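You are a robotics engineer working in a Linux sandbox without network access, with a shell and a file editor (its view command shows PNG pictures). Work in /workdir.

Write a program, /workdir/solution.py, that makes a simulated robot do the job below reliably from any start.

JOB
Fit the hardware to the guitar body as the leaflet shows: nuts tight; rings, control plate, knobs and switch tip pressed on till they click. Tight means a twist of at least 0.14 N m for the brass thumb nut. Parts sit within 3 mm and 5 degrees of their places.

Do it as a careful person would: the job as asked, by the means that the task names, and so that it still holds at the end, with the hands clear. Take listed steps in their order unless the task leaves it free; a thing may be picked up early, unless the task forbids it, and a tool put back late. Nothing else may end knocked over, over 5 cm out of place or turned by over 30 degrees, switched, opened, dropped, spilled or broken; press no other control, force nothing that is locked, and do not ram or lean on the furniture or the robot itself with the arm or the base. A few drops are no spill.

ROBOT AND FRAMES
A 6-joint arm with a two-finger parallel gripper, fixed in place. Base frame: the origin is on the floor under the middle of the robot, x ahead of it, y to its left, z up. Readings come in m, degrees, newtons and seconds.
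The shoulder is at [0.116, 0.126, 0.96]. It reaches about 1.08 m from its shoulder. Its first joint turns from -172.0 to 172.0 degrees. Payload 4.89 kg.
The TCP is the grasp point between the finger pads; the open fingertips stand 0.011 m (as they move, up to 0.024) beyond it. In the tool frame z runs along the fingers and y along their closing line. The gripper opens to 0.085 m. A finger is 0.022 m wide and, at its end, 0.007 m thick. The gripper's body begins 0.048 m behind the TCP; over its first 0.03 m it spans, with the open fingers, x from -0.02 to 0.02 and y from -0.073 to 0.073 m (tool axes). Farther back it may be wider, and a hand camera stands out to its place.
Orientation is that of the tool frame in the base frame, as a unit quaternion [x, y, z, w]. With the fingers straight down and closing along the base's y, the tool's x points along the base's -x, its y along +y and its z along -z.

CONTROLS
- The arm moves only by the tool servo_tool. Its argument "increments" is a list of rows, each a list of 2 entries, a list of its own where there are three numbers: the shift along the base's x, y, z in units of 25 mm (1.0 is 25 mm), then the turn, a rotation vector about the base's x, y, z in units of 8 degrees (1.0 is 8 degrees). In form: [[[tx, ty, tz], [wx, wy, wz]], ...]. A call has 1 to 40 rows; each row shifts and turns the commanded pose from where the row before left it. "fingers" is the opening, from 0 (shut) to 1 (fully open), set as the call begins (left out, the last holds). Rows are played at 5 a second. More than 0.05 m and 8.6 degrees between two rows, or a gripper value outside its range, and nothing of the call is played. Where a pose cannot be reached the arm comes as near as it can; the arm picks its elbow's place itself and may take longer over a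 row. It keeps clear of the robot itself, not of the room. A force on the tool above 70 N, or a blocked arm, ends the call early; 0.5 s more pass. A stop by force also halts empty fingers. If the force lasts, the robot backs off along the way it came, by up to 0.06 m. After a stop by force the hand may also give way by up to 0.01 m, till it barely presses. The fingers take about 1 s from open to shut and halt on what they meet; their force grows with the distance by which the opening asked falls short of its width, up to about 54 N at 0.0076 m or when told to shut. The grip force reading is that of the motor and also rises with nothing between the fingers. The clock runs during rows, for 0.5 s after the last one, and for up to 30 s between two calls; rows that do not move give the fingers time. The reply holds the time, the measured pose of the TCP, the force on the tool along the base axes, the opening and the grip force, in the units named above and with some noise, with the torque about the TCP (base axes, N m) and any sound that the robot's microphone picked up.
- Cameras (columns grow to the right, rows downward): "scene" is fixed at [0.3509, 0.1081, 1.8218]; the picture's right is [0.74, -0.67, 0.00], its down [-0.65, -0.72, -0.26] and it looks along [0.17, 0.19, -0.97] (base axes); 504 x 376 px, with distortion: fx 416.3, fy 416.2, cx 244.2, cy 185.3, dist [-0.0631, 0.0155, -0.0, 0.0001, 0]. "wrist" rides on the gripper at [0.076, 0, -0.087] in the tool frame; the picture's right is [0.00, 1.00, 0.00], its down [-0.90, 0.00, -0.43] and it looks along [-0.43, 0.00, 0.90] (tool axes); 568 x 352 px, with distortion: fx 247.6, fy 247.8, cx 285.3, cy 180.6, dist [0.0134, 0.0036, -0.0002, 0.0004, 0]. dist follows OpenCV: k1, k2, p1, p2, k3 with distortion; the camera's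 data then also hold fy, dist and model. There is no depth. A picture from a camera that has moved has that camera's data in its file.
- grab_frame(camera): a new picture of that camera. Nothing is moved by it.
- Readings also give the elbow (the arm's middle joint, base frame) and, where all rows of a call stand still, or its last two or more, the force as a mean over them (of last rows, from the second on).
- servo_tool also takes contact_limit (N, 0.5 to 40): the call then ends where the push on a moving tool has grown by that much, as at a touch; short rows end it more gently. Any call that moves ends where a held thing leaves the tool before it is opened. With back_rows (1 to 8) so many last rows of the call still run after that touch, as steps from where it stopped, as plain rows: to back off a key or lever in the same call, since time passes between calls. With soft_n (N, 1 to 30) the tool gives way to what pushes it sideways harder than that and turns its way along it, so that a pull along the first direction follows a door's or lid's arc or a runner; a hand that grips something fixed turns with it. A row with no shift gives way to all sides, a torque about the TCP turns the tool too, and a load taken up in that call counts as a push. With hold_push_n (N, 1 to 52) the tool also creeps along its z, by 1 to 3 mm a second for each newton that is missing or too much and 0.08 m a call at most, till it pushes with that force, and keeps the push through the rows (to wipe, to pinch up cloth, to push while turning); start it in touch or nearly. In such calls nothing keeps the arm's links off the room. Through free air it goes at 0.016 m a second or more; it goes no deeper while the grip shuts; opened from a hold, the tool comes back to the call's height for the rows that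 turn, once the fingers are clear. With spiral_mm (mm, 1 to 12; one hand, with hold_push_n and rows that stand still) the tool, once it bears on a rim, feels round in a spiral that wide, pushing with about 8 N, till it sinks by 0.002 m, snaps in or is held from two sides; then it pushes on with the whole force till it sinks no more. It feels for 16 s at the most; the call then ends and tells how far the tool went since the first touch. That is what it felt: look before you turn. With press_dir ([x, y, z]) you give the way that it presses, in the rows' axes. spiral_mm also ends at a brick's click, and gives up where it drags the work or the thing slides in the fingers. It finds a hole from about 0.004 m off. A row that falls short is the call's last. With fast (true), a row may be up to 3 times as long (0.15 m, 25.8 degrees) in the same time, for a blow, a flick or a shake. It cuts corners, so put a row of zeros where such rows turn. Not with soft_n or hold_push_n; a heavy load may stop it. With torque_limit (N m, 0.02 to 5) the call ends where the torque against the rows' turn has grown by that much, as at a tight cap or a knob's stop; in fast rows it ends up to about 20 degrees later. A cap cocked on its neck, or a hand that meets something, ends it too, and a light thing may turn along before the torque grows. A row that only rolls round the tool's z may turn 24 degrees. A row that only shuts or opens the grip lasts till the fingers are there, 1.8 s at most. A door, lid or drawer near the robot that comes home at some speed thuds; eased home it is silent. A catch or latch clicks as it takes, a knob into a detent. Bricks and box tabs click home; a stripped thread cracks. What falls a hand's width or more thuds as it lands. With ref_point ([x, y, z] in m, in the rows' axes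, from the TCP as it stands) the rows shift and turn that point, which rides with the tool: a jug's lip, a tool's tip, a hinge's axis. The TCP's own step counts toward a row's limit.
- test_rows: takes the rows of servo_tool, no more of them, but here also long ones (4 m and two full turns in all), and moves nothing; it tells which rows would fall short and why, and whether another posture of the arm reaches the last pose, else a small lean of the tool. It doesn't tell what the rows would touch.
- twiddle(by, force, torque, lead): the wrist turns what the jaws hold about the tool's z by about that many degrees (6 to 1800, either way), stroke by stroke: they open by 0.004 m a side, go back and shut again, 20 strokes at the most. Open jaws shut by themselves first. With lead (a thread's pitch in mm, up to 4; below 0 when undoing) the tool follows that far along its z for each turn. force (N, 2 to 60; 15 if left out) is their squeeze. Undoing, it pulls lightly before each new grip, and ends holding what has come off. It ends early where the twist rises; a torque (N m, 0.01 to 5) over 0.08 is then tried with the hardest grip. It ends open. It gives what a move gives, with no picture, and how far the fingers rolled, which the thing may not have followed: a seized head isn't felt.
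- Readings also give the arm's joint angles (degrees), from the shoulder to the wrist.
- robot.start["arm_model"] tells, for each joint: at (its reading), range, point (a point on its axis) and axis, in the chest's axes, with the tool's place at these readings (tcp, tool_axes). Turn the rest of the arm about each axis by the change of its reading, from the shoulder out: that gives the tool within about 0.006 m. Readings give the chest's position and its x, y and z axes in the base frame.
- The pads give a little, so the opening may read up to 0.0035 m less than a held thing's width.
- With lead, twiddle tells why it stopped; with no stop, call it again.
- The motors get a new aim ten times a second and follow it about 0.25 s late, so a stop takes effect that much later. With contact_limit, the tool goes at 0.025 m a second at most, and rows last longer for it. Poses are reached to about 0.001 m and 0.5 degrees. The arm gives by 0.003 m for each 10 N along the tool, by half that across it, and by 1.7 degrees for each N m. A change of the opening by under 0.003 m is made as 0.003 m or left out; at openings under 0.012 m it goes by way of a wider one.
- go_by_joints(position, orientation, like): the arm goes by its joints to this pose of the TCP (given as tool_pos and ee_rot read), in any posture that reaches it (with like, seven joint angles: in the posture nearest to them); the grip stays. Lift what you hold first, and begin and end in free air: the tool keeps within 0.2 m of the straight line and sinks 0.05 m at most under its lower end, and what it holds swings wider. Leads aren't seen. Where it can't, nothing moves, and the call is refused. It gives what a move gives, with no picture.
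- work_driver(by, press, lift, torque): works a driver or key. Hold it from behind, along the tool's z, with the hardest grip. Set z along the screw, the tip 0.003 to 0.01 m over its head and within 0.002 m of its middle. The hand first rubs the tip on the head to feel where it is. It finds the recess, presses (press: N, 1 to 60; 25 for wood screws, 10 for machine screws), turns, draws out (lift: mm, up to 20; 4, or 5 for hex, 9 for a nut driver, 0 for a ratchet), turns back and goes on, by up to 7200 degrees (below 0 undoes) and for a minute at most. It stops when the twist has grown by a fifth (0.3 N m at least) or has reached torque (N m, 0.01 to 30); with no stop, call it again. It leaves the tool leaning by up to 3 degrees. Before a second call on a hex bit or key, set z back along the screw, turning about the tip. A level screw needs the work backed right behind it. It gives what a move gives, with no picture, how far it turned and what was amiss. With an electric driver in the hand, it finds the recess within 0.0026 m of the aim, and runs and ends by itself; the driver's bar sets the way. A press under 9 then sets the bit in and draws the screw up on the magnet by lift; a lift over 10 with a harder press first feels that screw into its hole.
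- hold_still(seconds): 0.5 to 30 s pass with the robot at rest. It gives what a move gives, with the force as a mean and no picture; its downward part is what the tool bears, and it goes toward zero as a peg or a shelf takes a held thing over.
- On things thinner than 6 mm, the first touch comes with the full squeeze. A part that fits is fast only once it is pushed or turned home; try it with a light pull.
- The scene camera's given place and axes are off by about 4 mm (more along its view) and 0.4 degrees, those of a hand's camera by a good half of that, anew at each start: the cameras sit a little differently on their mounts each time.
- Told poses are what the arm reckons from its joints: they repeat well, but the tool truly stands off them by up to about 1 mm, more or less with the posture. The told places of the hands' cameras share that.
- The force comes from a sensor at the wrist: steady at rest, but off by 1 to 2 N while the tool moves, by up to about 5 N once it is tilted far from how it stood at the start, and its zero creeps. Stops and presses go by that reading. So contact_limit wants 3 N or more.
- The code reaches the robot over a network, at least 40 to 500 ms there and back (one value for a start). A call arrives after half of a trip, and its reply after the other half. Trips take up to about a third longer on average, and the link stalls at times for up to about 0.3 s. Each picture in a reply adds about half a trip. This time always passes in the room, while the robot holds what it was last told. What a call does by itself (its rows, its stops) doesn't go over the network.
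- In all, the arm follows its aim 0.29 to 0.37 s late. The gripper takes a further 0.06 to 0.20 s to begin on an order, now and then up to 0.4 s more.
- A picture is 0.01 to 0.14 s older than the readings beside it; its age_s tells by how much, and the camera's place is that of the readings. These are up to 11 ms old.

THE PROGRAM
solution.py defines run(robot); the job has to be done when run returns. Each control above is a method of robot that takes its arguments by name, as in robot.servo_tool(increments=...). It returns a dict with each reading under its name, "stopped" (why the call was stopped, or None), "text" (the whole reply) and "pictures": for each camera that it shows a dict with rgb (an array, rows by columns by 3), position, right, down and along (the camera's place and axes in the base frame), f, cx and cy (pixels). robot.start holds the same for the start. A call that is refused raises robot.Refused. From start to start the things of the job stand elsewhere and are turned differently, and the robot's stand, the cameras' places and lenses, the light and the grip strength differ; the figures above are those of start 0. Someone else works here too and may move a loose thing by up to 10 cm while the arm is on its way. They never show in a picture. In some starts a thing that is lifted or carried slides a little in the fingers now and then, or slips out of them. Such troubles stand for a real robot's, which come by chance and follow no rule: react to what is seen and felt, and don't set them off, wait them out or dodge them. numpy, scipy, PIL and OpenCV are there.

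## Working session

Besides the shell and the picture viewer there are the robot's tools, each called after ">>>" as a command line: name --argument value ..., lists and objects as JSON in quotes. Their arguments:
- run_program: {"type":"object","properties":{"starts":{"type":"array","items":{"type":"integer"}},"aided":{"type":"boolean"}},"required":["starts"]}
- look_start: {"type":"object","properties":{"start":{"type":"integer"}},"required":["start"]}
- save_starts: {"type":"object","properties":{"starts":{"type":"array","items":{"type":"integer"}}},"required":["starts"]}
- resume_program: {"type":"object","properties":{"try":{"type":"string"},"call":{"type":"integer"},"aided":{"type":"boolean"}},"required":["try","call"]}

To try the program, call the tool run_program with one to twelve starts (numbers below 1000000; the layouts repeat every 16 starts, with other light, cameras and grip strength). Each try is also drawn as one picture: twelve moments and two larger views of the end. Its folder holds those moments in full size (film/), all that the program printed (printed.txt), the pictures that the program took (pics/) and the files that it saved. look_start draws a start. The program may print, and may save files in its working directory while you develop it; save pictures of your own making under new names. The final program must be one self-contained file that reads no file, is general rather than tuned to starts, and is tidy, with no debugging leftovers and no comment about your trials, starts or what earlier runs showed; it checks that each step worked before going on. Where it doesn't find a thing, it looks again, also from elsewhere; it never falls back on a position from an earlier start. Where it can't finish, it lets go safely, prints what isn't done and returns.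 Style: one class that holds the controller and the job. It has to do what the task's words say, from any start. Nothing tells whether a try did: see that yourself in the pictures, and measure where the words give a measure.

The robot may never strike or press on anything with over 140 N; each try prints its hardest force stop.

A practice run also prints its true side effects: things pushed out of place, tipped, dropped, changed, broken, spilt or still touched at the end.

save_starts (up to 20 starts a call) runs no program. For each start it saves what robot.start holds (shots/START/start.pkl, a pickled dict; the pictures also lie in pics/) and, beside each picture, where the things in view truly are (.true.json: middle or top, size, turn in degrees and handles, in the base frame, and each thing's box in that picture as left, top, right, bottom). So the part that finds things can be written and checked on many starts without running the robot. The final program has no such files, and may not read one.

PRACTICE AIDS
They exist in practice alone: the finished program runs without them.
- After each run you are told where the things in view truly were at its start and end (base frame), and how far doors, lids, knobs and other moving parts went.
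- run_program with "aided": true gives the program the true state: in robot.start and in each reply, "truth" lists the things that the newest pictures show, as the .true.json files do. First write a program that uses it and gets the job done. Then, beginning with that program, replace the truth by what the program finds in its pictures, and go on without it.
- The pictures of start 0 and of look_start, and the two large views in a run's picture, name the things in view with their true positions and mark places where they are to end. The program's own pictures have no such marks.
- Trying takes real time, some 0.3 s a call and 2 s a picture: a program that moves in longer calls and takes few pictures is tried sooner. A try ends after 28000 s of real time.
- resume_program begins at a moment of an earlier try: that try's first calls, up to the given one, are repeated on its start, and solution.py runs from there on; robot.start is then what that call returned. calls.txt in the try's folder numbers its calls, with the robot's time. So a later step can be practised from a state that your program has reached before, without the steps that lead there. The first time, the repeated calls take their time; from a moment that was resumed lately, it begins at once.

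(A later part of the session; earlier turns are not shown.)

View /workdir/dev/a.png

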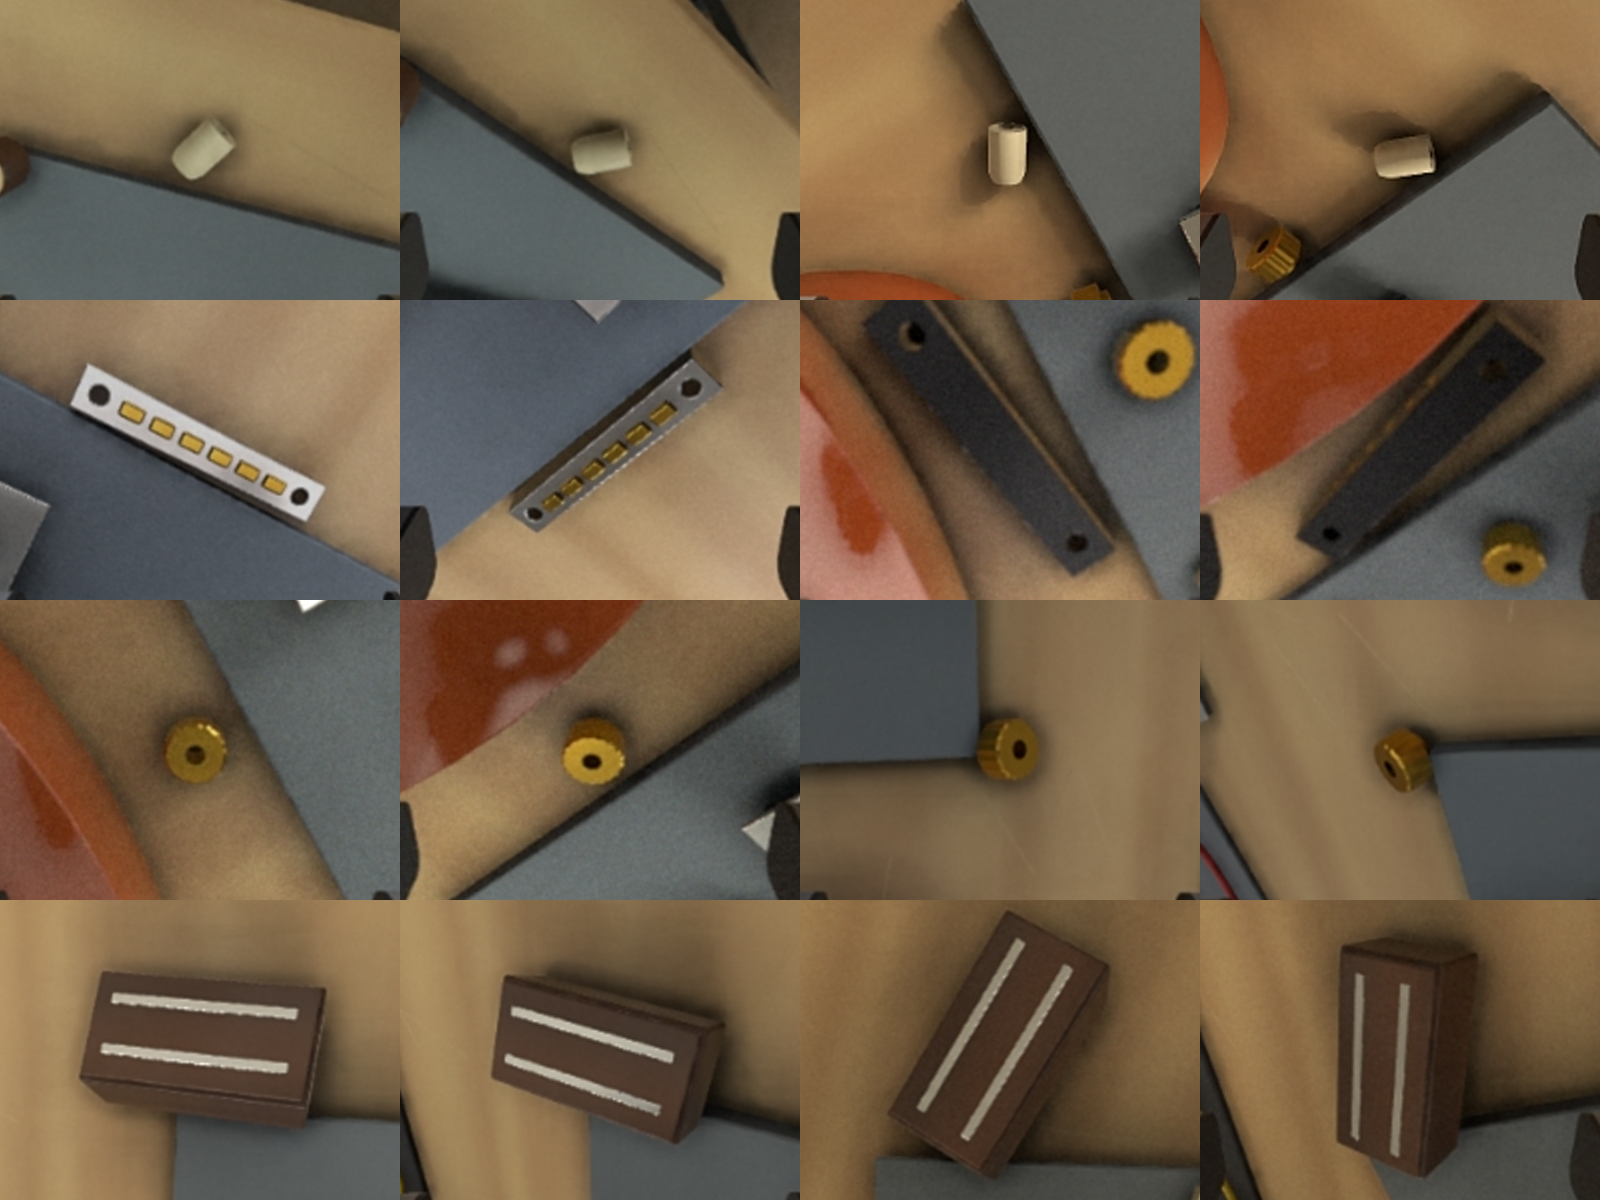

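```bash
cd /workdir; ls; wc -l src/*.py dev/*.py; cat src/a_geom.py
```

```text
dev
pics
runs
shots
solution.py
src
start0
   411 src/a_geom.py
   258 src/b_vision.py
   252 src/c_arm.py
   178 src/d_find.py
   151 src/d_grasp.py
   200 src/d_job.py
    36 dev/base.py
    38 dev/colstat.py
    56 dev/core0.py
    16 dev/data.py
     4 dev/fake.py
    32 dev/fitbody.py
    65 dev/fitparts.py
    27 dev/fitsmall.py
     8 dev/grid.py
    24 dev/lib.py
    12 dev/mos.py
    25 dev/runs.py
    11 dev/t1.py
    11 dev/t_guitar.py
    33 dev/t_plan.py
    30 dev/t_search.py
     7 dev/t_show.py
    31 dev/t_spot.py
     8 dev/t_tip.py
    15 dev/tr.py
    19 dev/x_collect.py
    84 dev/x_debug.py
    70 dev/x_manip.py
  2112 total
"""Fit the hardware to a guitar body in the order of the leaflet.

Everything is found by fitting simple solid models to the pictures of the hand camera. Poses
are 4 x 4 matrices in metres; the models are written in millimetres, each standing on z = 0.
"""
from functools import cache
from itertools import product
from types import SimpleNamespace as Record

import cv2
import numpy as np
from scipy.interpolate import CubicSpline
from scipy.ndimage import map_coordinates, maximum_filter
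from scipy.spatial.transform import Rotation

MM = 1e-3
X, Y, Z = np.eye(3)

# The tone of each paint on a level face, against that of the table, and how far it may stray.
PAINT = {name: k for k, name in enumerate("black brass cream hole maple mat paper red steel walnut".split())}
PAINTS = np.float32([(-0.17, -0.34, -1.2, 0.07, 0.08, 0.6), (0.07, 0.68, 0.0, 0.12, 0.25, 0.6),
                     (-0.13, -0.14, 0.3, 0.04, 0.06, 0.45), (-0.1, -0.15, -1.8, 0.4, 0.5, 0.8),
                     (-0.03, 0.01, 0.22, 0.04, 0.06, 0.4), (-0.25, -0.35, -0.3, 0.04, 0.06, 0.4),
                     (-0.16, -0.27, 0.3, 0.05, 0.06, 0.5), (0.34, -0.03, -0.43, 0.13, 0.15, 0.5),
                     (-0.17, -0.27, 0.25, 0.05, 0.06, 0.5), (0.1, -0.09, -0.65, 0.07, 0.12, 0.4)])


# ---------------------------------------------------------------- geometry

def pose(axes=np.eye(3), origin=(0, 0, 0)):
    T = np.eye(4)
    T[:3, :3], T[:3, 3] = axes, origin
    return T


def shift(x=0.0, y=0.0, z=0.0):
    return pose(origin=(x, y, z))


def turn(axis, degrees, about=np.zeros(3)):
    R = cv2.Rodrigues(np.asarray(axis, float) * np.radians(degrees))[0]
    return pose(R, about - R @ about)


def nudge(step):
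    return pose(cv2.Rodrigues(np.asarray(step[3:6], float))[0], step[:3])


def inverse(T):
    return pose(T[:3, :3].T, -T[:3, :3].T @ T[:3, 3])


def apply(T, points):
    return points @ T[:3, :3].T + T[:3, 3]


def length(v):
    return np.linalg.norm(v, axis=-1)


def dot(a, b):
    return (a * b).sum(-1)


def unit(v):
    return v / np.maximum(length(v), 1e-12)[..., None]


def angle(a, b):
    return np.degrees(np.arccos(np.clip(dot(unit(a), unit(b)), -1, 1)))


def align(a, b, about=np.zeros(3)):
    """The least turn that takes direction a to direction b."""
    axis = np.cross(a, b)
    if length(axis) < 1e-9:
        axis = np.cross(a, X if abs(a[0]) < 0.9 else Y)
    return turn(unit(axis), angle(a, b), about)


def rotation_between(A, B):
    return Rotation.from_matrix(B[:3, :3] @ A[:3, :3].T).as_rotvec(degrees=True)


def heading(degrees):
    a = np.radians(degrees)
    return np.stack([np.cos(a), np.sin(a), 0 * a], -1)


def yaw_of(T):
    return np.degrees(np.arctan2(T[1, 0], T[0, 0]))


# ---------------------------------------------------------------- solid models

def block(x, y, half_x, half_y, low, high, paint=None, edges=1.0, filled=True):
    """A box. `edges` is the trust in its edges; one that is not filled is only a drawing."""
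    return Record(round=False, middle=np.array([x, y, (low + high) / 2]) * MM, paint=paint,
                  half=np.array([half_x, half_y, (high - low) / 2]) * MM, edges=edges, filled=filled)


def disc(x, y, radius, low, high, paint=None, edges=1.0, filled=True):
    solid = block(x, y, radius, radius, low, high, paint, edges, filled)
    solid.round = True
    return solid


def spaced(half, step):
    count = max(1, round(2 * half / step))
    return (np.arange(count) + 0.5) / count * 2 * half - half


def circle(radius, step):
    count = max(8, round(2 * np.pi * radius / step))
    return heading(np.arange(count) * 360 / count)


def edge_samples(solid, step):
    """Points on the edges of a solid as rows of (point, tangent, trust)."""
    half, rows = solid.half, []
    levels = {-half[2], half[2]}
    if solid.round:
        rows = [(d * half[0] + z * Z, np.cross(Z, d)) for z in levels for d in circle(half[0], step * 0.6)]
    else:
        for along, first, second in ((0, 1, 2), (1, 0, 2), (2, 0, 1)):
            if half[along] > 0.7 * MM:
                for a, b, c in product(spaced(half[along] - 0.6 * MM, step), {-half[first], half[first]},
                                       {-half[second], half[second]}):
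                    point = np.zeros(3)
                    point[[along, first, second]] = a, b, c
                    rows.append((point, np.eye(3)[along]))
    return [[*(solid.middle + p), *t, solid.edges] for p, t in rows]


def face_samples(solid, step, inset):
    """Points on the faces of a solid as rows of (point, normal)."""
    half, rows = solid.half, []
    inner = np.maximum(half - inset, 1e-5)
    for normal, first, second in ((2, 0, 1),) if solid.round else ((2, 0, 1), (0, 1, 2), (1, 0, 2)):
        for sign, a, b in product((-1, 1), spaced(inner[first], step), spaced(inner[second], step)):
            if not solid.round or np.hypot(a, b) <= inner[0]:
                point = np.zeros(3)
                point[[normal, first, second]] = sign * half[normal], a, b
                rows.append((point, sign * np.eye(3)[normal]))
    if solid.round:
        rows += [(d * half[0] + z * Z, d) for d in circle(half[0], step) for z in spaced(inner[2], step)]
    return np.array([[*(solid.middle + p), *n] for p, n in rows])


def bulk(solids):
    """Solids packed into arrays, for distances and lines of sight."""
    return Record(middle=np.array([s.middle for s in solids]), half=np.array([s.half for s in solids]),
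                  round=np.array([s.round for s in solids]), outline=None)


def distance(body, points):
    """Signed distance from points to a bulk, in its own frame."""
    away = np.abs(points[:, None] - body.middle)
    over = away - body.half
    if body.round.any():
        over[:, body.round, 0] = np.hypot(away[:, body.round, 0], away[:, body.round, 1]) - body.half[body.round, 0]
        over[:, body.round, 1] = -1.0
    gap = (length(np.maximum(over, 0)) + np.minimum(over.max(2), 0)).min(1)
    if body.outline is not None:
        over = np.stack([body.outline(points), points[:, 2]], 1)
        gap = np.minimum(gap, length(np.maximum(over, 0)) + np.minimum(over.max(1), 0))
    return gap


def hidden(body, eye, points, grow):
    """Which points the bulk, grown by a margin, hides from the eye."""
    half = body.half + grow
    ray = (points - eye)[:, None] + 1e-12
    start = eye - body.middle
    first, second = (-half - start) / ray, (half - start) / ray
    enter, leave = np.minimum(first, second), np.maximum(first, second)
    if body.round.any():
        flat, start = ray[..., :2], start[body.round, :2]
        a, b = (flat ** 2).sum(2), (flat * start).sum(2)
        square = b * b - a * ((start ** 2).sum(1) - half[body.round, 0] ** 2)
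        root = np.sqrt(np.maximum(square, 0))
        enter[:, body.round, 0] = np.where(square > 0, (-b - root) / a, np.inf)
        leave[:, body.round, 0] = (-b + root) / a
    enter, leave = np.maximum(enter.max(2), 0), np.minimum(leave.min(2), 1)
    covered = ((enter < leave) & (half > 0).all(1)).any(1)
    if body.outline is not None:
        below = points[:, 2] < -MM
        crossing = eye + ray[:, 0] * (-eye[2] / ray[:, 0, 2])[:, None]
        covered |= below & (body.outline(crossing) < grow)
    return covered


def model(solids, step=2.5 * MM):
    """What the eye and the hand need to know of a thing that is made of these solids."""
    filled = [s for s in solids if s.filled]
    shape = bulk(filled)
    edges = np.array([row for s in solids if s.edges for row in edge_samples(s, step)])
    shape.edges = edges[distance(shape, edges[:, :3]) > -0.2 * MM]
    shape.posts = [s for s in filled if s.round and s.edges and s.half[2] > 3 * MM]
    faces, shape.paints = [], []
    for solid in (s for s in solids if s.paint):
        rows = face_samples(solid, step * 1.3, 1.2 * MM)
        others = [s for s in solids if s is not solid and (s.filled or s.paint and solid.filled)]
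        if others:
            keep = distance(bulk(others), rows[:, :3] + rows[:, 3:] * 0.1 * MM) > (MM if solid.filled else 0)
            rows = rows[keep]
        faces += list(rows)
        shape.paints += [PAINT[solid.paint]] * len(rows)
    shape.faces, shape.paints = np.array(faces), np.array(shape.paints, int)
    shape.skin = np.vstack([skin(s, 2 * step) for s in filled])
    shape.low, shape.high = shape.skin.min(0), shape.skin.max(0)
    shape.centre = (shape.low + shape.high) / 2
    shape.radius = length(shape.high - shape.centre)
    return shape


def skin(solid, step):
    """Points all over a solid, its corners included."""
    if solid.round:
        levels = np.linspace(-1, 1, int(2 * solid.half[2] / step) + 2) * solid.half[2]
        points = [d * solid.half[0] + z * Z for d in circle(solid.half[0], step * 0.6) for z in levels]
        return solid.middle + np.array(points + [-solid.half[2] * Z, solid.half[2] * Z])
    grid = np.array(list(product(*(np.linspace(-1, 1, int(2 * h / step) + 2) for h in solid.half))))
    return solid.middle + grid[np.abs(grid).max(1) > 0.999] * solid.half


def hole(x, y, radius, z):
    return disc(x, y, radius, z, z, "hole", filled=False)


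def part_model(solids, grips, rests, spins, step=2.5 * MM):
    """A part. `grips` are the (axis, box) across which it can be pinched, `rests` its directions
    that can point up, and `spins` its turns about z that change nothing."""
    shape = model(solids, step)
    shape.grips, shape.rests, shape.spins, shape.is_round = grips, np.array(rests), spins, len(spins) > 2
    return shape


def pickup_model(wood):
    return part_model([block(0, 0, 18, 35, 0, 24, wood, 0.7), block(0, 0, 17, 34, 24, 25.5, wood, 0)]
                      + [block(x, 0, 1.5, 28, 25.8, 25.8, "steel", filled=False) for x in (-8, 8)],
                      [(axis, block(0, 0, 18, 35, 0, 24)) for axis in (X, Y)], (Z, X, Y, -Z), HALF_TURNS)


def guitar_model():
    """The body; its top is z = 0, x runs to the neck and the controls lie on the side of -y."""
    rim = np.array([
        (161.8, -28.2), (157.7, -50.0), (152.4, -69.5), (141.4, -87.9), (120.6, -96.5), (90.5, -99.4),
        (70.5, -96.8), (50.5, -93.1), (30.8, -97.8), (11.0, -109.9), (-18.8, -124.8), (-49.3, -132.0),
        (-79.5, -135.8), (-109.7, -131.6), (-140.2, -119.1), (-164.3, -95.9), (-175.2, -64.7),
        (-177.6, -30.0), (-173.8, 5.0), (-166.6, 39.8), (-156.5, 71.5), (-139.4, 99.9), (-109.4, 121.8),
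        (-74.5, 132.6), (-39.0, 126.7), (-8.9, 114.4), (21.4, 101.5), (50.5, 90.0), (80.5, 95.1),
        (110.5, 103.0), (140.5, 106.9), (163.1, 99.6), (177.8, 75.5), (173.4, 49.8), (168.1, 27.2)]) * MM
    run = np.r_[0, np.cumsum(length(np.diff(rim, axis=0)))]
    curve, along = CubicSpline(run, rim), np.linspace(0, run[-1], 160)
    cavities = [block(x, y, a, b, 0, 0, filled=False) for x, y, a, b in
                ((-10, 0, 18.6, 35.7), (63.8, 0, 18.5, 35.7), (-66.1, -96, 46.7, 10.8), (134, 0, 27, 28.1))]
    posts = [solid for side in (-1, 1) for solid in (
        disc(-62, 37 * side, 7.85, 0, 4), disc(-62, 37 * side, 2.25, 4, 18, edges=0),
        disc(-110, 41 * side, 6.9, 0, 2), disc(-110, 41 * side, 3, 2, 25, edges=0))]
    shape = model(cavities + posts, 3.5 * MM)
    edges = shape.edges
    on_post = distance(shape, edges[:, :3]) < MM
    edges = edges[(edges[:, 0] < 160 * MM) & ~(on_post & (edges[:, 2] < MM))]
    flat = np.zeros((len(along), 1))
    shape.rim = np.hstack([curve(along), flat])
    shape.edges = np.vstack([edges, np.hstack([shape.rim, unit(curve(along, 1)), flat, flat + 0.6])])
    shape.cavities, shape.centre, shape.radius = bulk(cavities), np.zeros(3), 0.2
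    shape.low, shape.high = shape.rim.min(0) - Z, shape.rim.max(0) + shape.high[2] * Z

    inside = np.zeros((600, 600), np.uint8)
    cv2.fillPoly(inside, [np.round(shape.rim[:, :2] / MM + 300).astype(np.int32)], 1)
    field = (cv2.distanceTransform(1 - inside, cv2.DIST_L2, 5) - cv2.distanceTransform(inside, cv2.DIST_L2, 5)) * MM
    shape.outline = lambda points: map_coordinates(field, points[:, 1::-1].T / MM + 300, order=1, mode="nearest")
    faces = face_samples(block(0, 0, 180, 140, -1, 0), 0.02, 0)
    shape.faces = faces[(faces[:, 5] > 0) & (shape.outline(faces) < -0.008) & (distance(shape.cavities, faces[:, :3]) > 0.005)]
    shape.paints = np.full(len(shape.faces), PAINT["red"])
    return shape


def finger_reach(opening):
    """How far the fingertips stand beyond the TCP; they swing forward as they shut."""
    return np.sqrt(0.0575 ** 2 - (opening / 2 - 0.0057) ** 2) - 0.033


def hand_solids(opening, swell=0.0):
    """The pads first, then the rest of the fingers and the gripper's body, in the tool frame."""
    gap, tip = opening / 2 / MM, finger_reach(opening) / MM
    layers = ((11 + swell, 0, 7.2 + swell, 37.5, 0), (8, 0, 13, 38, 17), (13.5, 2, 22, 52, 36))
    fingers = [block(0, side * (gap + (inner + outer) / 2), half, (outer - inner) / 2, tip - back, tip - front)
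               for half, inner, outer, back, front in layers for side in (-1, 1)]
    links = [block(0, side * (gap + 16), 19.5, 16, tip - 75, tip - 46) for side in (-1, 1)]
    return fingers + links + [block(0, 0, 20, max(gap + 32, 64), -100, -50), disc(0, 0, 40, -150, -72)]


@cache
def hand_skin(millimetres):
    """Points all over the hand at an opening, and the room that each of them needs."""
    solids = hand_solids(millimetres * MM, 1.0)
    skins = [skin(solid, (5 if k < 2 else 12) * MM) for k, solid in enumerate(solids)]
    margins = [np.full(len(points), (0.4, 1.0, 3.0)[min(k // 2, 2)] * MM) for k, points in enumerate(skins)]
    return np.vstack(skins), np.concatenate(margins)


ATTITUDES = np.array([turn(heading(towards), lean) @ turn(Z, spin) @ turn(Y, 180) for spin in range(0, 360, 15)
                      for lean, towards in [(0, 0), *product((10, 20, 30, 40), range(0, 360, 30))]])
GUITAR = guitar_model()
GUITAR_HEIGHT = 40 * MM
MAT_HEIGHT = 9 * MM
MAT_OFFSET = 0.31
FLOORS = (0.0, MAT_HEIGHT, GUITAR_HEIGHT)
MAT = model([block(0, 0, 80, 130, 0, 9, "mat")], 9 * MM)
LEAFLET = model([block(0, 161, 210, 161, -3, 0, "paper")], 15 * MM)
LEAFLET_FOOT = model([block(0, 96, 212, 98, 0, 20)], 0.1)
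LEAFLET_LEAN = turn(X, 55)
HALF_TURNS, ANY_TURN = (0, 180), range(0, 360, 15)
SHAPES = {
    "walnut pickup": pickup_model("walnut"),
    "maple pickup": pickup_model("maple"),
    "ring": part_model([block(x, 0, 2.5, 44, 0, 8.8, "cream", 0) for x in (-21.5, 21.5)]
                       + [block(0, y, 19, 4, 0, 8.8, "cream", 0) for y in (-40, 40)]
                       + [block(0, 0, 24, 44, 0, 8.8, filled=False), block(0, 0, 19, 36, 0, 8.8, filled=False)],
                       [(X, block(0, 0, 24, 44, 0, 8.8))] + [(Y, block(0, y, 19, 4, 0, 8.8)) for y in (-40, 40)],
                       (Z,), HALF_TURNS),
    "control plate": part_model([block(0, 0, 14.8, 54, 11, 13, "steel"), block(0, 0, 10, 46, 0, 11, edges=0),
                                 disc(0, 36, 5.7, 13, 14.2, "black"), disc(0, 36, 2, 14.2, 30, "black", 0.5)]
                                + [solid for y in (-36, 0) for solid in (
                                    disc(0, y, 5.5, 13, 15, edges=0), disc(0, y, 3, 15, 28, edges=0.3))],
                                [(X, block(0, 0, 14.8, 54, 11, 13))], (Z,), (0,)),
    "tailpiece": part_model([block(0, 0, 8.9, 51.9, 0, 12, "black")]
                            + [hole(0, y, 3.55, z) for y in (-41, 41) for z in (0, 12)],
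                            [(axis, block(0, 0, 8.9, 51.9, 0, 12)) for axis in (X, Z)], (Z, X, Y), HALF_TURNS),
    "bridge": part_model([block(0, 0, 7, 43.8, 0, 11, "steel")]
                         + [block(0, (k - 2.5) * 10.4, 2.8, 3.8, 11, 14, "brass", 0.4) for k in range(6)]
                         + [hole(0, y, 2.95, z) for y in (-37, 37) for z in (0, 11)],
                         [(X, block(0, 0, 7, 43.8, 0, 11)), (Z, block(0, 0, 2.8, 30, 0, 14))],
                         (Z, X, Y, -Z), HALF_TURNS),
    "nut": part_model([disc(0, 0, 5.5, 0, 3, edges=0.7), disc(0, 0, 9.55, 3, 13, "brass"),
                       hole(0, 0, 3.1, 0), hole(0, 0, 3.1, 13)],
                      [(Y, block(0, 0, 0, 9.55, 3, 13)), (Z, block(0, 0, 4, 4, 0, 13))],
                      (Z, X, -Z), ANY_TURN, 2 * MM),
    "knob": part_model([disc(0, 0, 9.4, 0, 16, "walnut"), disc(0, 0, 9, 16, 16, "maple", 0, False),
                        hole(0, 0, 3, 0)],
                       [(Y, block(0, 0, 0, 9.4, 0, 16)), (Z, block(0, 0, 7, 7, 0, 16))],
                       (Z, X, -Z), ANY_TURN, 2 * MM),
    "switch tip": part_model([disc(0, 0, 6.1, 0, 16.5, "cream"), disc(0, 0, 4, 16.5, 18.7, "cream", 0.5),
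                              hole(0, 0, 2, 0)],
                             [(Y, block(0, 0, 0, 6.1, 0, 16.5)), (Z, block(0, 0, 3.5, 3.5, 0, 18.7))],
                             (X, Z, -Z), ANY_TURN, 1.5 * MM),
}


def resting(shape, up):
    """The pose of a shape that lies on z = 0 over the origin, with its direction `up` pointing up."""
    T = align(up, Z) @ shift(*-shape.centre)
    return shift(z=-apply(T, shape.skin)[:, 2].min()) @ T




def grasp_table(shape):
    """Every way to pinch a part: tool poses in its frame, with widths, costs and families of like attitude."""
    poses, rows = [], []
    for across, box in shape.grips:
        inward, width = X if across[2] else -Z, 2 * box.half @ across
        frame = pose(np.stack([np.cross(across, inward), across, inward], 1), box.middle)
        half = abs(box.half @ frame[:3, :3])
        patch = np.array([(a, 0, b) for a in spaced(half[0], 2 * MM) for b in spaced(half[2], MM)])
        most = min(1.0, 0.022 / max(half) / 2) * len(patch)
        for pitch in (0,) if shape.is_round and across[2] else range(0, 360, 5):
            local = patch @ turn(Y, pitch)[:3, :3]
            tips = np.array(list(product(np.arange(-4, 5) * max(2.5 * MM, max(half) / 6), [0],
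                                         local[:, 2].min() + np.arange(1.0, 34 + max(half) / MM) * MM)))
            inside = tips[:, None] - local
            inside = np.minimum(0.011 - abs(inside[..., 0]), 0.018 - abs(inside[..., 2] - 0.018))
            hold = np.clip(inside / (3 * MM), 0, 1)
            firm = hold.sum(1) > 0.012 * most
            hold, tips, depths = hold[firm], tips[firm], inside[firm].max(1)
            lever = length(apply(frame, hold @ patch / hold.sum(1)[:, None]) - shape.centre)
            costs = 400 * lever + 100 * abs(tips[:, 0]) + 60 * width - 12 * np.log(np.minimum(hold.sum(1) / most, 0.8))
            for flip in (0, 180):
                tools = np.tile(turn(Z, flip), (len(tips), 1, 1))
                tools[:, :3, 3] = tips - finger_reach(width) * Z
                poses.append(frame @ turn(Y, pitch) @ tools)
                rows += [(width, depth, cost, len(poses)) for depth, cost in zip(depths, costs)]
    widths, depths, costs, families = np.transpose(rows)
    return Record(poses=np.concatenate(poses), widths=widths, depths=depths, costs=costs, families=families)


def regrasps(shape, up):
    """How many pinches it takes to bring a part upright that rests with its direction `up` pointing up."""
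    if abs(up[2]) > 0.7:
        return 0 if up[2] > 0 else 2
    return 1 if shape.is_round or any(abs(across @ up) + across[2] < 0.5 for across, _ in shape.grips) else 2


def slot(name, x, y, entry, rest, seat, yaw=0, press=None):
    """A part's place on the guitar. Its underside engages at the height `entry`, comes to lie at `rest`
    and ends at `seat`; `press` is the (height on the part, opening) for fingertips that press it home."""
    return Record(name=name, pose=shift(x * MM, y * MM) @ turn(Z, yaw), entry=entry * MM, rest=rest * MM,
                  seat=seat * MM, press=press and np.array(press) * MM, part=None, done=False)


SLOTS = [slot("walnut pickup", -10, 0, 0, -12, -12), slot("maple pickup", 63.8, 0, 0, -12, -12),
         *(slot("ring", x, 0, 13.5, 2, 0, press=(8.8, 41)) for x in (-10, 63.8)),
         slot("tailpiece", -110, 0, 25, 2, 2), slot("bridge", -62, 0, 18, 4, 4),
         *(slot("nut", -110, y, 25, 20.2, 14) for y in (-41, 41)),
         slot("control plate", -66.1, -96, 0, -8, -11, -90, press=(13, 16)),
         slot("switch tip", -30.1, -96, 19, 10, 8, press=(18.7, 0)),
         *(slot("knob", x, -96, 17, 8, 6, press=(16, 0)) for x in (-102.1, -66.1))]
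PLATE = [slot.name for slot in SLOTS].index("control plate")
```

```bash
cd /workdir; cat src/b_vision.py
```

```text
# ---------------------------------------------------------------- pictures

def make_view(picture):
    """A picture with its camera; `told` is the camera's pose as the robot gives it."""
    axes = Rotation.from_matrix(np.stack([picture[k] for k in ("right", "down", "along")], 1)).as_matrix()
    told = pose(axes, picture["position"])
    return Record(told=told, pose=told, image=cv2.GaussianBlur(np.float32(picture["rgb"]), (0, 0), 0.6),
                  focal=np.array([picture["f"], picture.get("fy", picture["f"])]),
                  middle=np.array([picture["cx"], picture["cy"]]),
                  lens=np.asarray(picture.get("dist", np.zeros(5)), float), hand=[], table=None)


def to_pixels(view, points):
    """Pixels of points that are given in the camera's frame."""
    flat = points[..., :2] / np.maximum(points[..., 2:], MM)
    x, y = flat[..., 0], flat[..., 1]
    k1, k2, p1, p2, k3 = view.lens
    r = np.minimum(x * x + y * y, 3.0)
    bent = np.stack([x * k + 2 * p1 * x * y + p2 * (r + 2 * x * x),
                     y * k + p1 * (r + 2 * y * y) + 2 * p2 * x * y], -1)
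    return bent * view.focal + view.middle


def project(view, points):
    return to_pixels(view, apply(inverse(view.pose), points))


def sample(image, pixels, how=cv2.INTER_LINEAR):
    grid = np.float32(pixels).reshape(len(pixels), -1, 2)
    values = cv2.remap(image, grid[..., 0], grid[..., 1], how, borderMode=cv2.BORDER_REPLICATE)
    return values.reshape(pixels.shape[:-1] + image.shape[2:])


def in_sight(view, points, things):
    """Which points the view shows; `things` are the (shape, pose) that may be in the way."""
    pixels = project(view, points)
    seen = ((pixels > 3) & (pixels < np.array(view.image.shape[1::-1]) - 4)).all(1)
    for (shape, T), grow in [(t, 0.6 * MM) for t in view.hand] + [(t, -0.1 * MM) for t in things]:
        if seen.any():
            back = inverse(T)
            seen[seen] = ~hidden(shape, apply(back, view.pose[:3, 3]), apply(back, points[seen]), grow)
    return seen


def edges_from(shape, eye):
    """The edges of a shape with the flanks of its round solids, as seen from a point in its frame."""
    rows = [shape.edges]
    for post in shape.posts:
        to_eye = (eye - post.middle) * [1, 1, 0]
        lean = min(post.half[0] / max(length(to_eye), 1e-6), 1.0)
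        for side, z in product((-1, 1), spaced(post.half[2] - MM, 1.5 * MM)):
            out = unit(to_eye) * lean + side * np.cross(Z, unit(to_eye)) * np.sqrt(1 - lean ** 2)
            rows.append([[*(post.middle + out * post.half[0] + z * Z), *Z, post.edges * (lean < 0.3)]])
    return np.vstack(rows)


def outline_in(view, shape, T, others):
    """The edge points of a shape that a view shows: world points, pixels, normals and trust."""
    rows = edges_from(shape, apply(inverse(T), view.pose[:3, 3]))
    rows = rows[in_sight(view, apply(T, rows[:, :3]), [(shape, T), *others])]
    points = apply(T, rows[:, :3])
    pixels = project(view, points)
    run = project(view, points + rows[:, 3:6] @ T[:3, :3].T * 1e-4) - pixels
    scale = view.focal[0] * 1e-4 / length(points - view.pose[:3, 3])
    tangents = unit(run)
    normals = tangents[:, ::-1] * [1, -1]
    apart = pixels[None] - pixels[:, None]
    across, along = np.abs((apart * normals[:, None]).sum(2)), np.abs((apart * tangents[:, None]).sum(2))
    crowded = ((across > 0.7) & (across < 2.2) & (along < 2.5) & (np.abs(tangents @ tangents.T) > 0.97)).any(1)
    return points, pixels, normals, rows[:, 6] * np.minimum(length(run) / scale, 1) * np.where(crowded, 0.4, 1)


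def find_edges(view, pixels, normals, reach):
    """Along each normal, how far off the likeliest edge is and how clear it is, from 0 to 1."""
    steps = np.arange(-reach - 1.5, reach + 1.6, 0.5)
    tangents = normals[:, ::-1] * [-1, 1]
    grid = (pixels[:, None, None] + steps[:, None, None] * normals[:, None, None]
            + np.array([-1, 0, 1])[:, None] * tangents[:, None, None])
    patch = sample(view.image, grid, cv2.INTER_CUBIC)
    profile = patch.mean(2)
    slope = length(profile[:, 2:] - profile[:, :-2])
    skew = length(patch[:, 1:-1, 2] - patch[:, 1:-1, 0]) / 2
    contrast = np.maximum(slope - skew, 0) / (length(profile[:, 1:-1]) + 40)
    peaks = (slope[:, 1:-1] >= slope[:, 2:]) & (slope[:, 1:-1] > slope[:, :-2])
    clear = (contrast / (contrast + 0.03))[:, 1:-1] * peaks
    best, row = np.argmax(clear * np.exp(-0.5 * (steps[2:-2] / reach) ** 2), 1), np.arange(len(pixels))
    before, at, after = (slope[row, best + k] for k in range(3))
    fine = np.clip(0.5 * (before - after) / np.minimum(before - 2 * at + after, -1e-6), -0.5, 0.5)
    return steps[2:-2][best] + 0.5 * fine, clear[row, best]


def pixel_slopes(view, points, normals, about, axes):
    """How pixels move along their normals as points shift along and turn about these axes."""
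    moves = [np.broadcast_to(a, points.shape) for a in axes.T] + [np.cross(a, points - about) for a in axes.T]
    moved = project(view, points + np.array(moves) * 1e-5) - project(view, points)
    return (moved * normals).sum(2).T / 1e-5


def fit(shape, start, views, freedom, reaches, others=(), axes=np.eye(3), mount=None):
    """Move a shape from `start` till its edges lie on those of the views.

    `freedom` is how far (mm, degrees) it may be off along and about `axes`. With `mount`, the
    place of the camera on the hand is fitted too, and kept in that record.
    """
    spread = np.r_[np.array(freedom[:3]) * MM, np.radians(freedom[3:])]
    if mount:
        spread = np.r_[spread, [5 * MM] * 3, np.radians([0.6] * 3)]
    state, T = np.zeros(len(spread)), start
    frame = pose(axes, apply(start, shape.centre))
    for reach in reaches:
        slopes, offsets, trusts = [], [], []
        for view in views:
            points, pixels, normals, trust = outline_in(view, shape, T, others)
            if len(points) < 4:
                continue
            offset, clear = find_edges(view, pixels, normals, reach)
            slope = pixel_slopes(view, points, normals, apply(T, shape.centre), axes)
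            if mount:
                slope = np.hstack([slope, -pixel_slopes(view, points, normals, view.pose[:3, 3], view.pose[:3, :3])])
            slopes.append(slope * spread)
            offsets.append(offset)
            trusts.append(trust * clear ** 2)
        if not slopes:
            break
        slope, offset, trust = np.vstack(slopes), np.concatenate(offsets), np.concatenate(trusts)
        step = np.zeros(len(spread))
        for _ in range(5):
            weight = trust / (1 + ((offset - slope @ step) / (0.35 * reach)) ** 2) / (0.7 * reach) ** 2
            step = np.linalg.solve(slope.T @ (slope * weight[:, None]) + np.eye(len(spread)),
                                   slope.T @ (weight * offset) - state)
        state += step
        T = frame @ nudge(state * spread) @ inverse(frame) @ start
        if mount:
            mount.pose = mount.pose @ nudge((step * spread)[6:])
            for view in views:
                view.pose = view.told @ mount.pose
    return T


def tone(rgb):
    """Colours as the logarithms of red over green, green over blue, and green."""
    return np.log(np.maximum(rgb, 0) + 4) @ np.float32([[1, 0, 0], [-1, 1, 1], [0, -1, 0]])


def likeness(tones, paints, upward=1.0):
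    """How well tones, taken against that of the table, suit these paints; side faces are darker."""
    usual = PAINTS[paints, :3] - 0.7 * (1 - np.clip(upward, 0, 1))[..., None] * Z
    return 1 / (1 + (((tones - usual) / PAINTS[paints, 3:]) ** 2).sum(-1) / 4) ** 2


def paint_weights(paints):
    """Weights for samples of paint that give the small patches a say too."""
    return np.bincount(paints)[paints] ** -0.6


def agreement(shape, T, views, others=()):
    """How well the views bear out the edges and the paints of a shape at T, each from 0 to 1."""
    edges, trusts, colours, paints = [[0.0]], [[3.0]], [[0.0]], [[len(PAINTS)]]
    points, normals = apply(T, shape.faces[:, :3]), shape.faces[:, 3:] @ T[:3, :3].T
    for view in views:
        _, pixels, across, trust = outline_in(view, shape, T, others)
        if len(pixels):
            offset, clear = find_edges(view, pixels, across, 1.5)
            edges.append(clear * np.exp(-0.5 * (offset / 0.8) ** 2))
            trusts.append(trust)
        seen = dot(unit(view.pose[:3, 3] - points), normals) > 0.35
        seen &= (shape.paints != PAINT["steel"]) | (normals[:, 2] > 0.5)
        seen[seen] = in_sight(view, points[seen] + normals[seen] * 0.2 * MM, [(shape, T), *others])
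        if seen.any():
            tones = tone(sample(view.image, project(view, points[seen]))) - view.table
            colours.append(likeness(tones, shape.paints[seen], normals[seen, 2]))
            paints.append(shape.paints[seen])
    weights = paint_weights(np.concatenate(paints))
    weights[0] = 0.1
    return (np.average(np.concatenate(edges), weights=np.concatenate(trusts)),
            np.average(np.concatenate(colours), weights=weights))


def score(shape, T, views, others=()):
    edges, paints = agreement(shape, T, views, others)
    return edges * (0.25 + paints)


# ---------------------------------------------------------------- searching

def chart(views, frame, half, cell, others=()):
    """Evidence on a grid of level planes: for a height, maps of edges in 8 directions and of each paint."""
    x, y = np.meshgrid(*(np.arange(-h, h, cell) for h in half))
    flat = np.stack([x, y, 0 * x], -1)
    sides = np.float32(heading(np.arange(8) * 22.5))

    @cache
    def layer(level):
        points = apply(frame, flat + level * 2 * cell * Z)
        total, count = np.zeros((8 + len(PAINTS),) + x.shape, np.float32), np.zeros(x.shape, np.float32)
        for view in views:
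            coarse = points[2::4, 2::4]
            seen = in_sight(view, coarse.reshape(-1, 3), others).reshape(coarse.shape[:2])
            if not seen.any():
                continue
            seen = cv2.resize(np.float32(seen), x.shape[::-1]) ** 2
            blur = 0.4 * cell * view.focal[0] / length(view.pose[:3, 3] - coarse).min()
            image = sample(cv2.GaussianBlur(view.image, (0, 0), blur), project(view, points))
            down, right = np.gradient(image, axis=(0, 1))
            slopes = np.array([length(right * a + down * b) for a, b, _ in sides])
            contrast = np.maximum(slopes - np.roll(slopes, 4, 0), 0) / (length(image) + 40)
            tones = tone(image) - view.table
            total += seen * np.array([*(contrast / (contrast + 0.03)), *(likeness(tones, p) for p in PAINT.values())])
            count += seen
        return total / np.maximum(count, 0.7)

    return Record(layer=layer, frame=frame, cell=cell, points=flat)


def stencil(shape, rest, cell):
    """The edges and paints of a resting shape that show from above, as rows of (point, channel, weight)."""
    back = inverse(rest)

    def shown(points):
        return sum(~hidden(shape, apply(back, 0.3 * Z + 0.08 * side), points, -0.1 * MM)
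                   for side in heading(np.arange(4) * 90.0 + 45)) >= 3

    edges = edges_from(shape, apply(back, Z))
    tangents = edges[:, 3:6] @ rest[:3, :3].T
    flanks = np.arange(len(edges)) >= len(shape.edges)
    keep = (shown(edges[:, :3]) | flanks) & (abs(tangents[:, 2]) < 0.85) & (edges[:, 6] > 0)
    top = (shape.faces[:, 3:] @ rest[2, :3] > 0.5) & shown(shape.faces[:, :3] + shape.faces[:, 3:] * 0.2 * MM)
    keep, top = (np.flatnonzero(k)[::1 + k.sum() // most] for k, most in ((keep, 70), (top, 45)))
    return Record(edges=apply(rest, edges[keep, :3]), trusts=edges[keep, 6] / edges[keep, 6].sum(),
                  normals=np.degrees(np.arctan2(tangents[keep, 1], tangents[keep, 0])) + 90,
                  faces=apply(rest, shape.faces[top, :3]), paints=shape.paints[top],
                  weights=paint_weights(shape.paints[top]) / max(paint_weights(shape.paints[top]).sum(), 1e-9))


def search(maps, shape, rest, floors, spins, count):
    """The likeliest poses of a shape that rests in a given way; `floors` maps heights to where they are."""
    marks, (rows, columns) = stencil(shape, rest, maps.cell), maps.points.shape[:2]

    def gather(points, channels, weights):
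        total = np.zeros((rows, columns), np.float32)
        for (x, y, level), channel, weight in zip(np.int32(np.round(points / maps.cell / [1, 1, 2])), channels, weights):
            total[max(-y, 0):rows - max(y, 0), max(-x, 0):columns - max(x, 0)] += np.float32(weight) * maps.layer(
                level)[channel, max(y, 0):rows + min(y, 0), max(x, 0):columns + min(x, 0)]
        return total

    poses = [shift(z=height) @ turn(Z, spin) for height in floors if np.any(floors[height]) for spin in spins]
    best, which = np.zeros((rows, columns), np.float32), np.zeros((rows, columns), int)
    for k, T in enumerate(poses):
        edges = gather(apply(T, marks.edges), np.int32(np.round((marks.normals + yaw_of(T)) / 22.5)) % 8, marks.trusts)
        value = edges * (0.15 + gather(apply(T, marks.faces), 8 + marks.paints, marks.weights)) * floors[T[2, 3]]
        which[value > best] = k
        best = np.maximum(best, value)
    peaks = np.argwhere((best == maximum_filter(best, int(8 * MM / maps.cell) + 3)) & (best > 0.02))
    peaks = sorted(map(tuple, peaks), key=lambda peak: -best[peak])[:count]
    return [maps.frame @ shift(*maps.points[p]) @ poses[which[p]] @ rest for p in peaks]
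```

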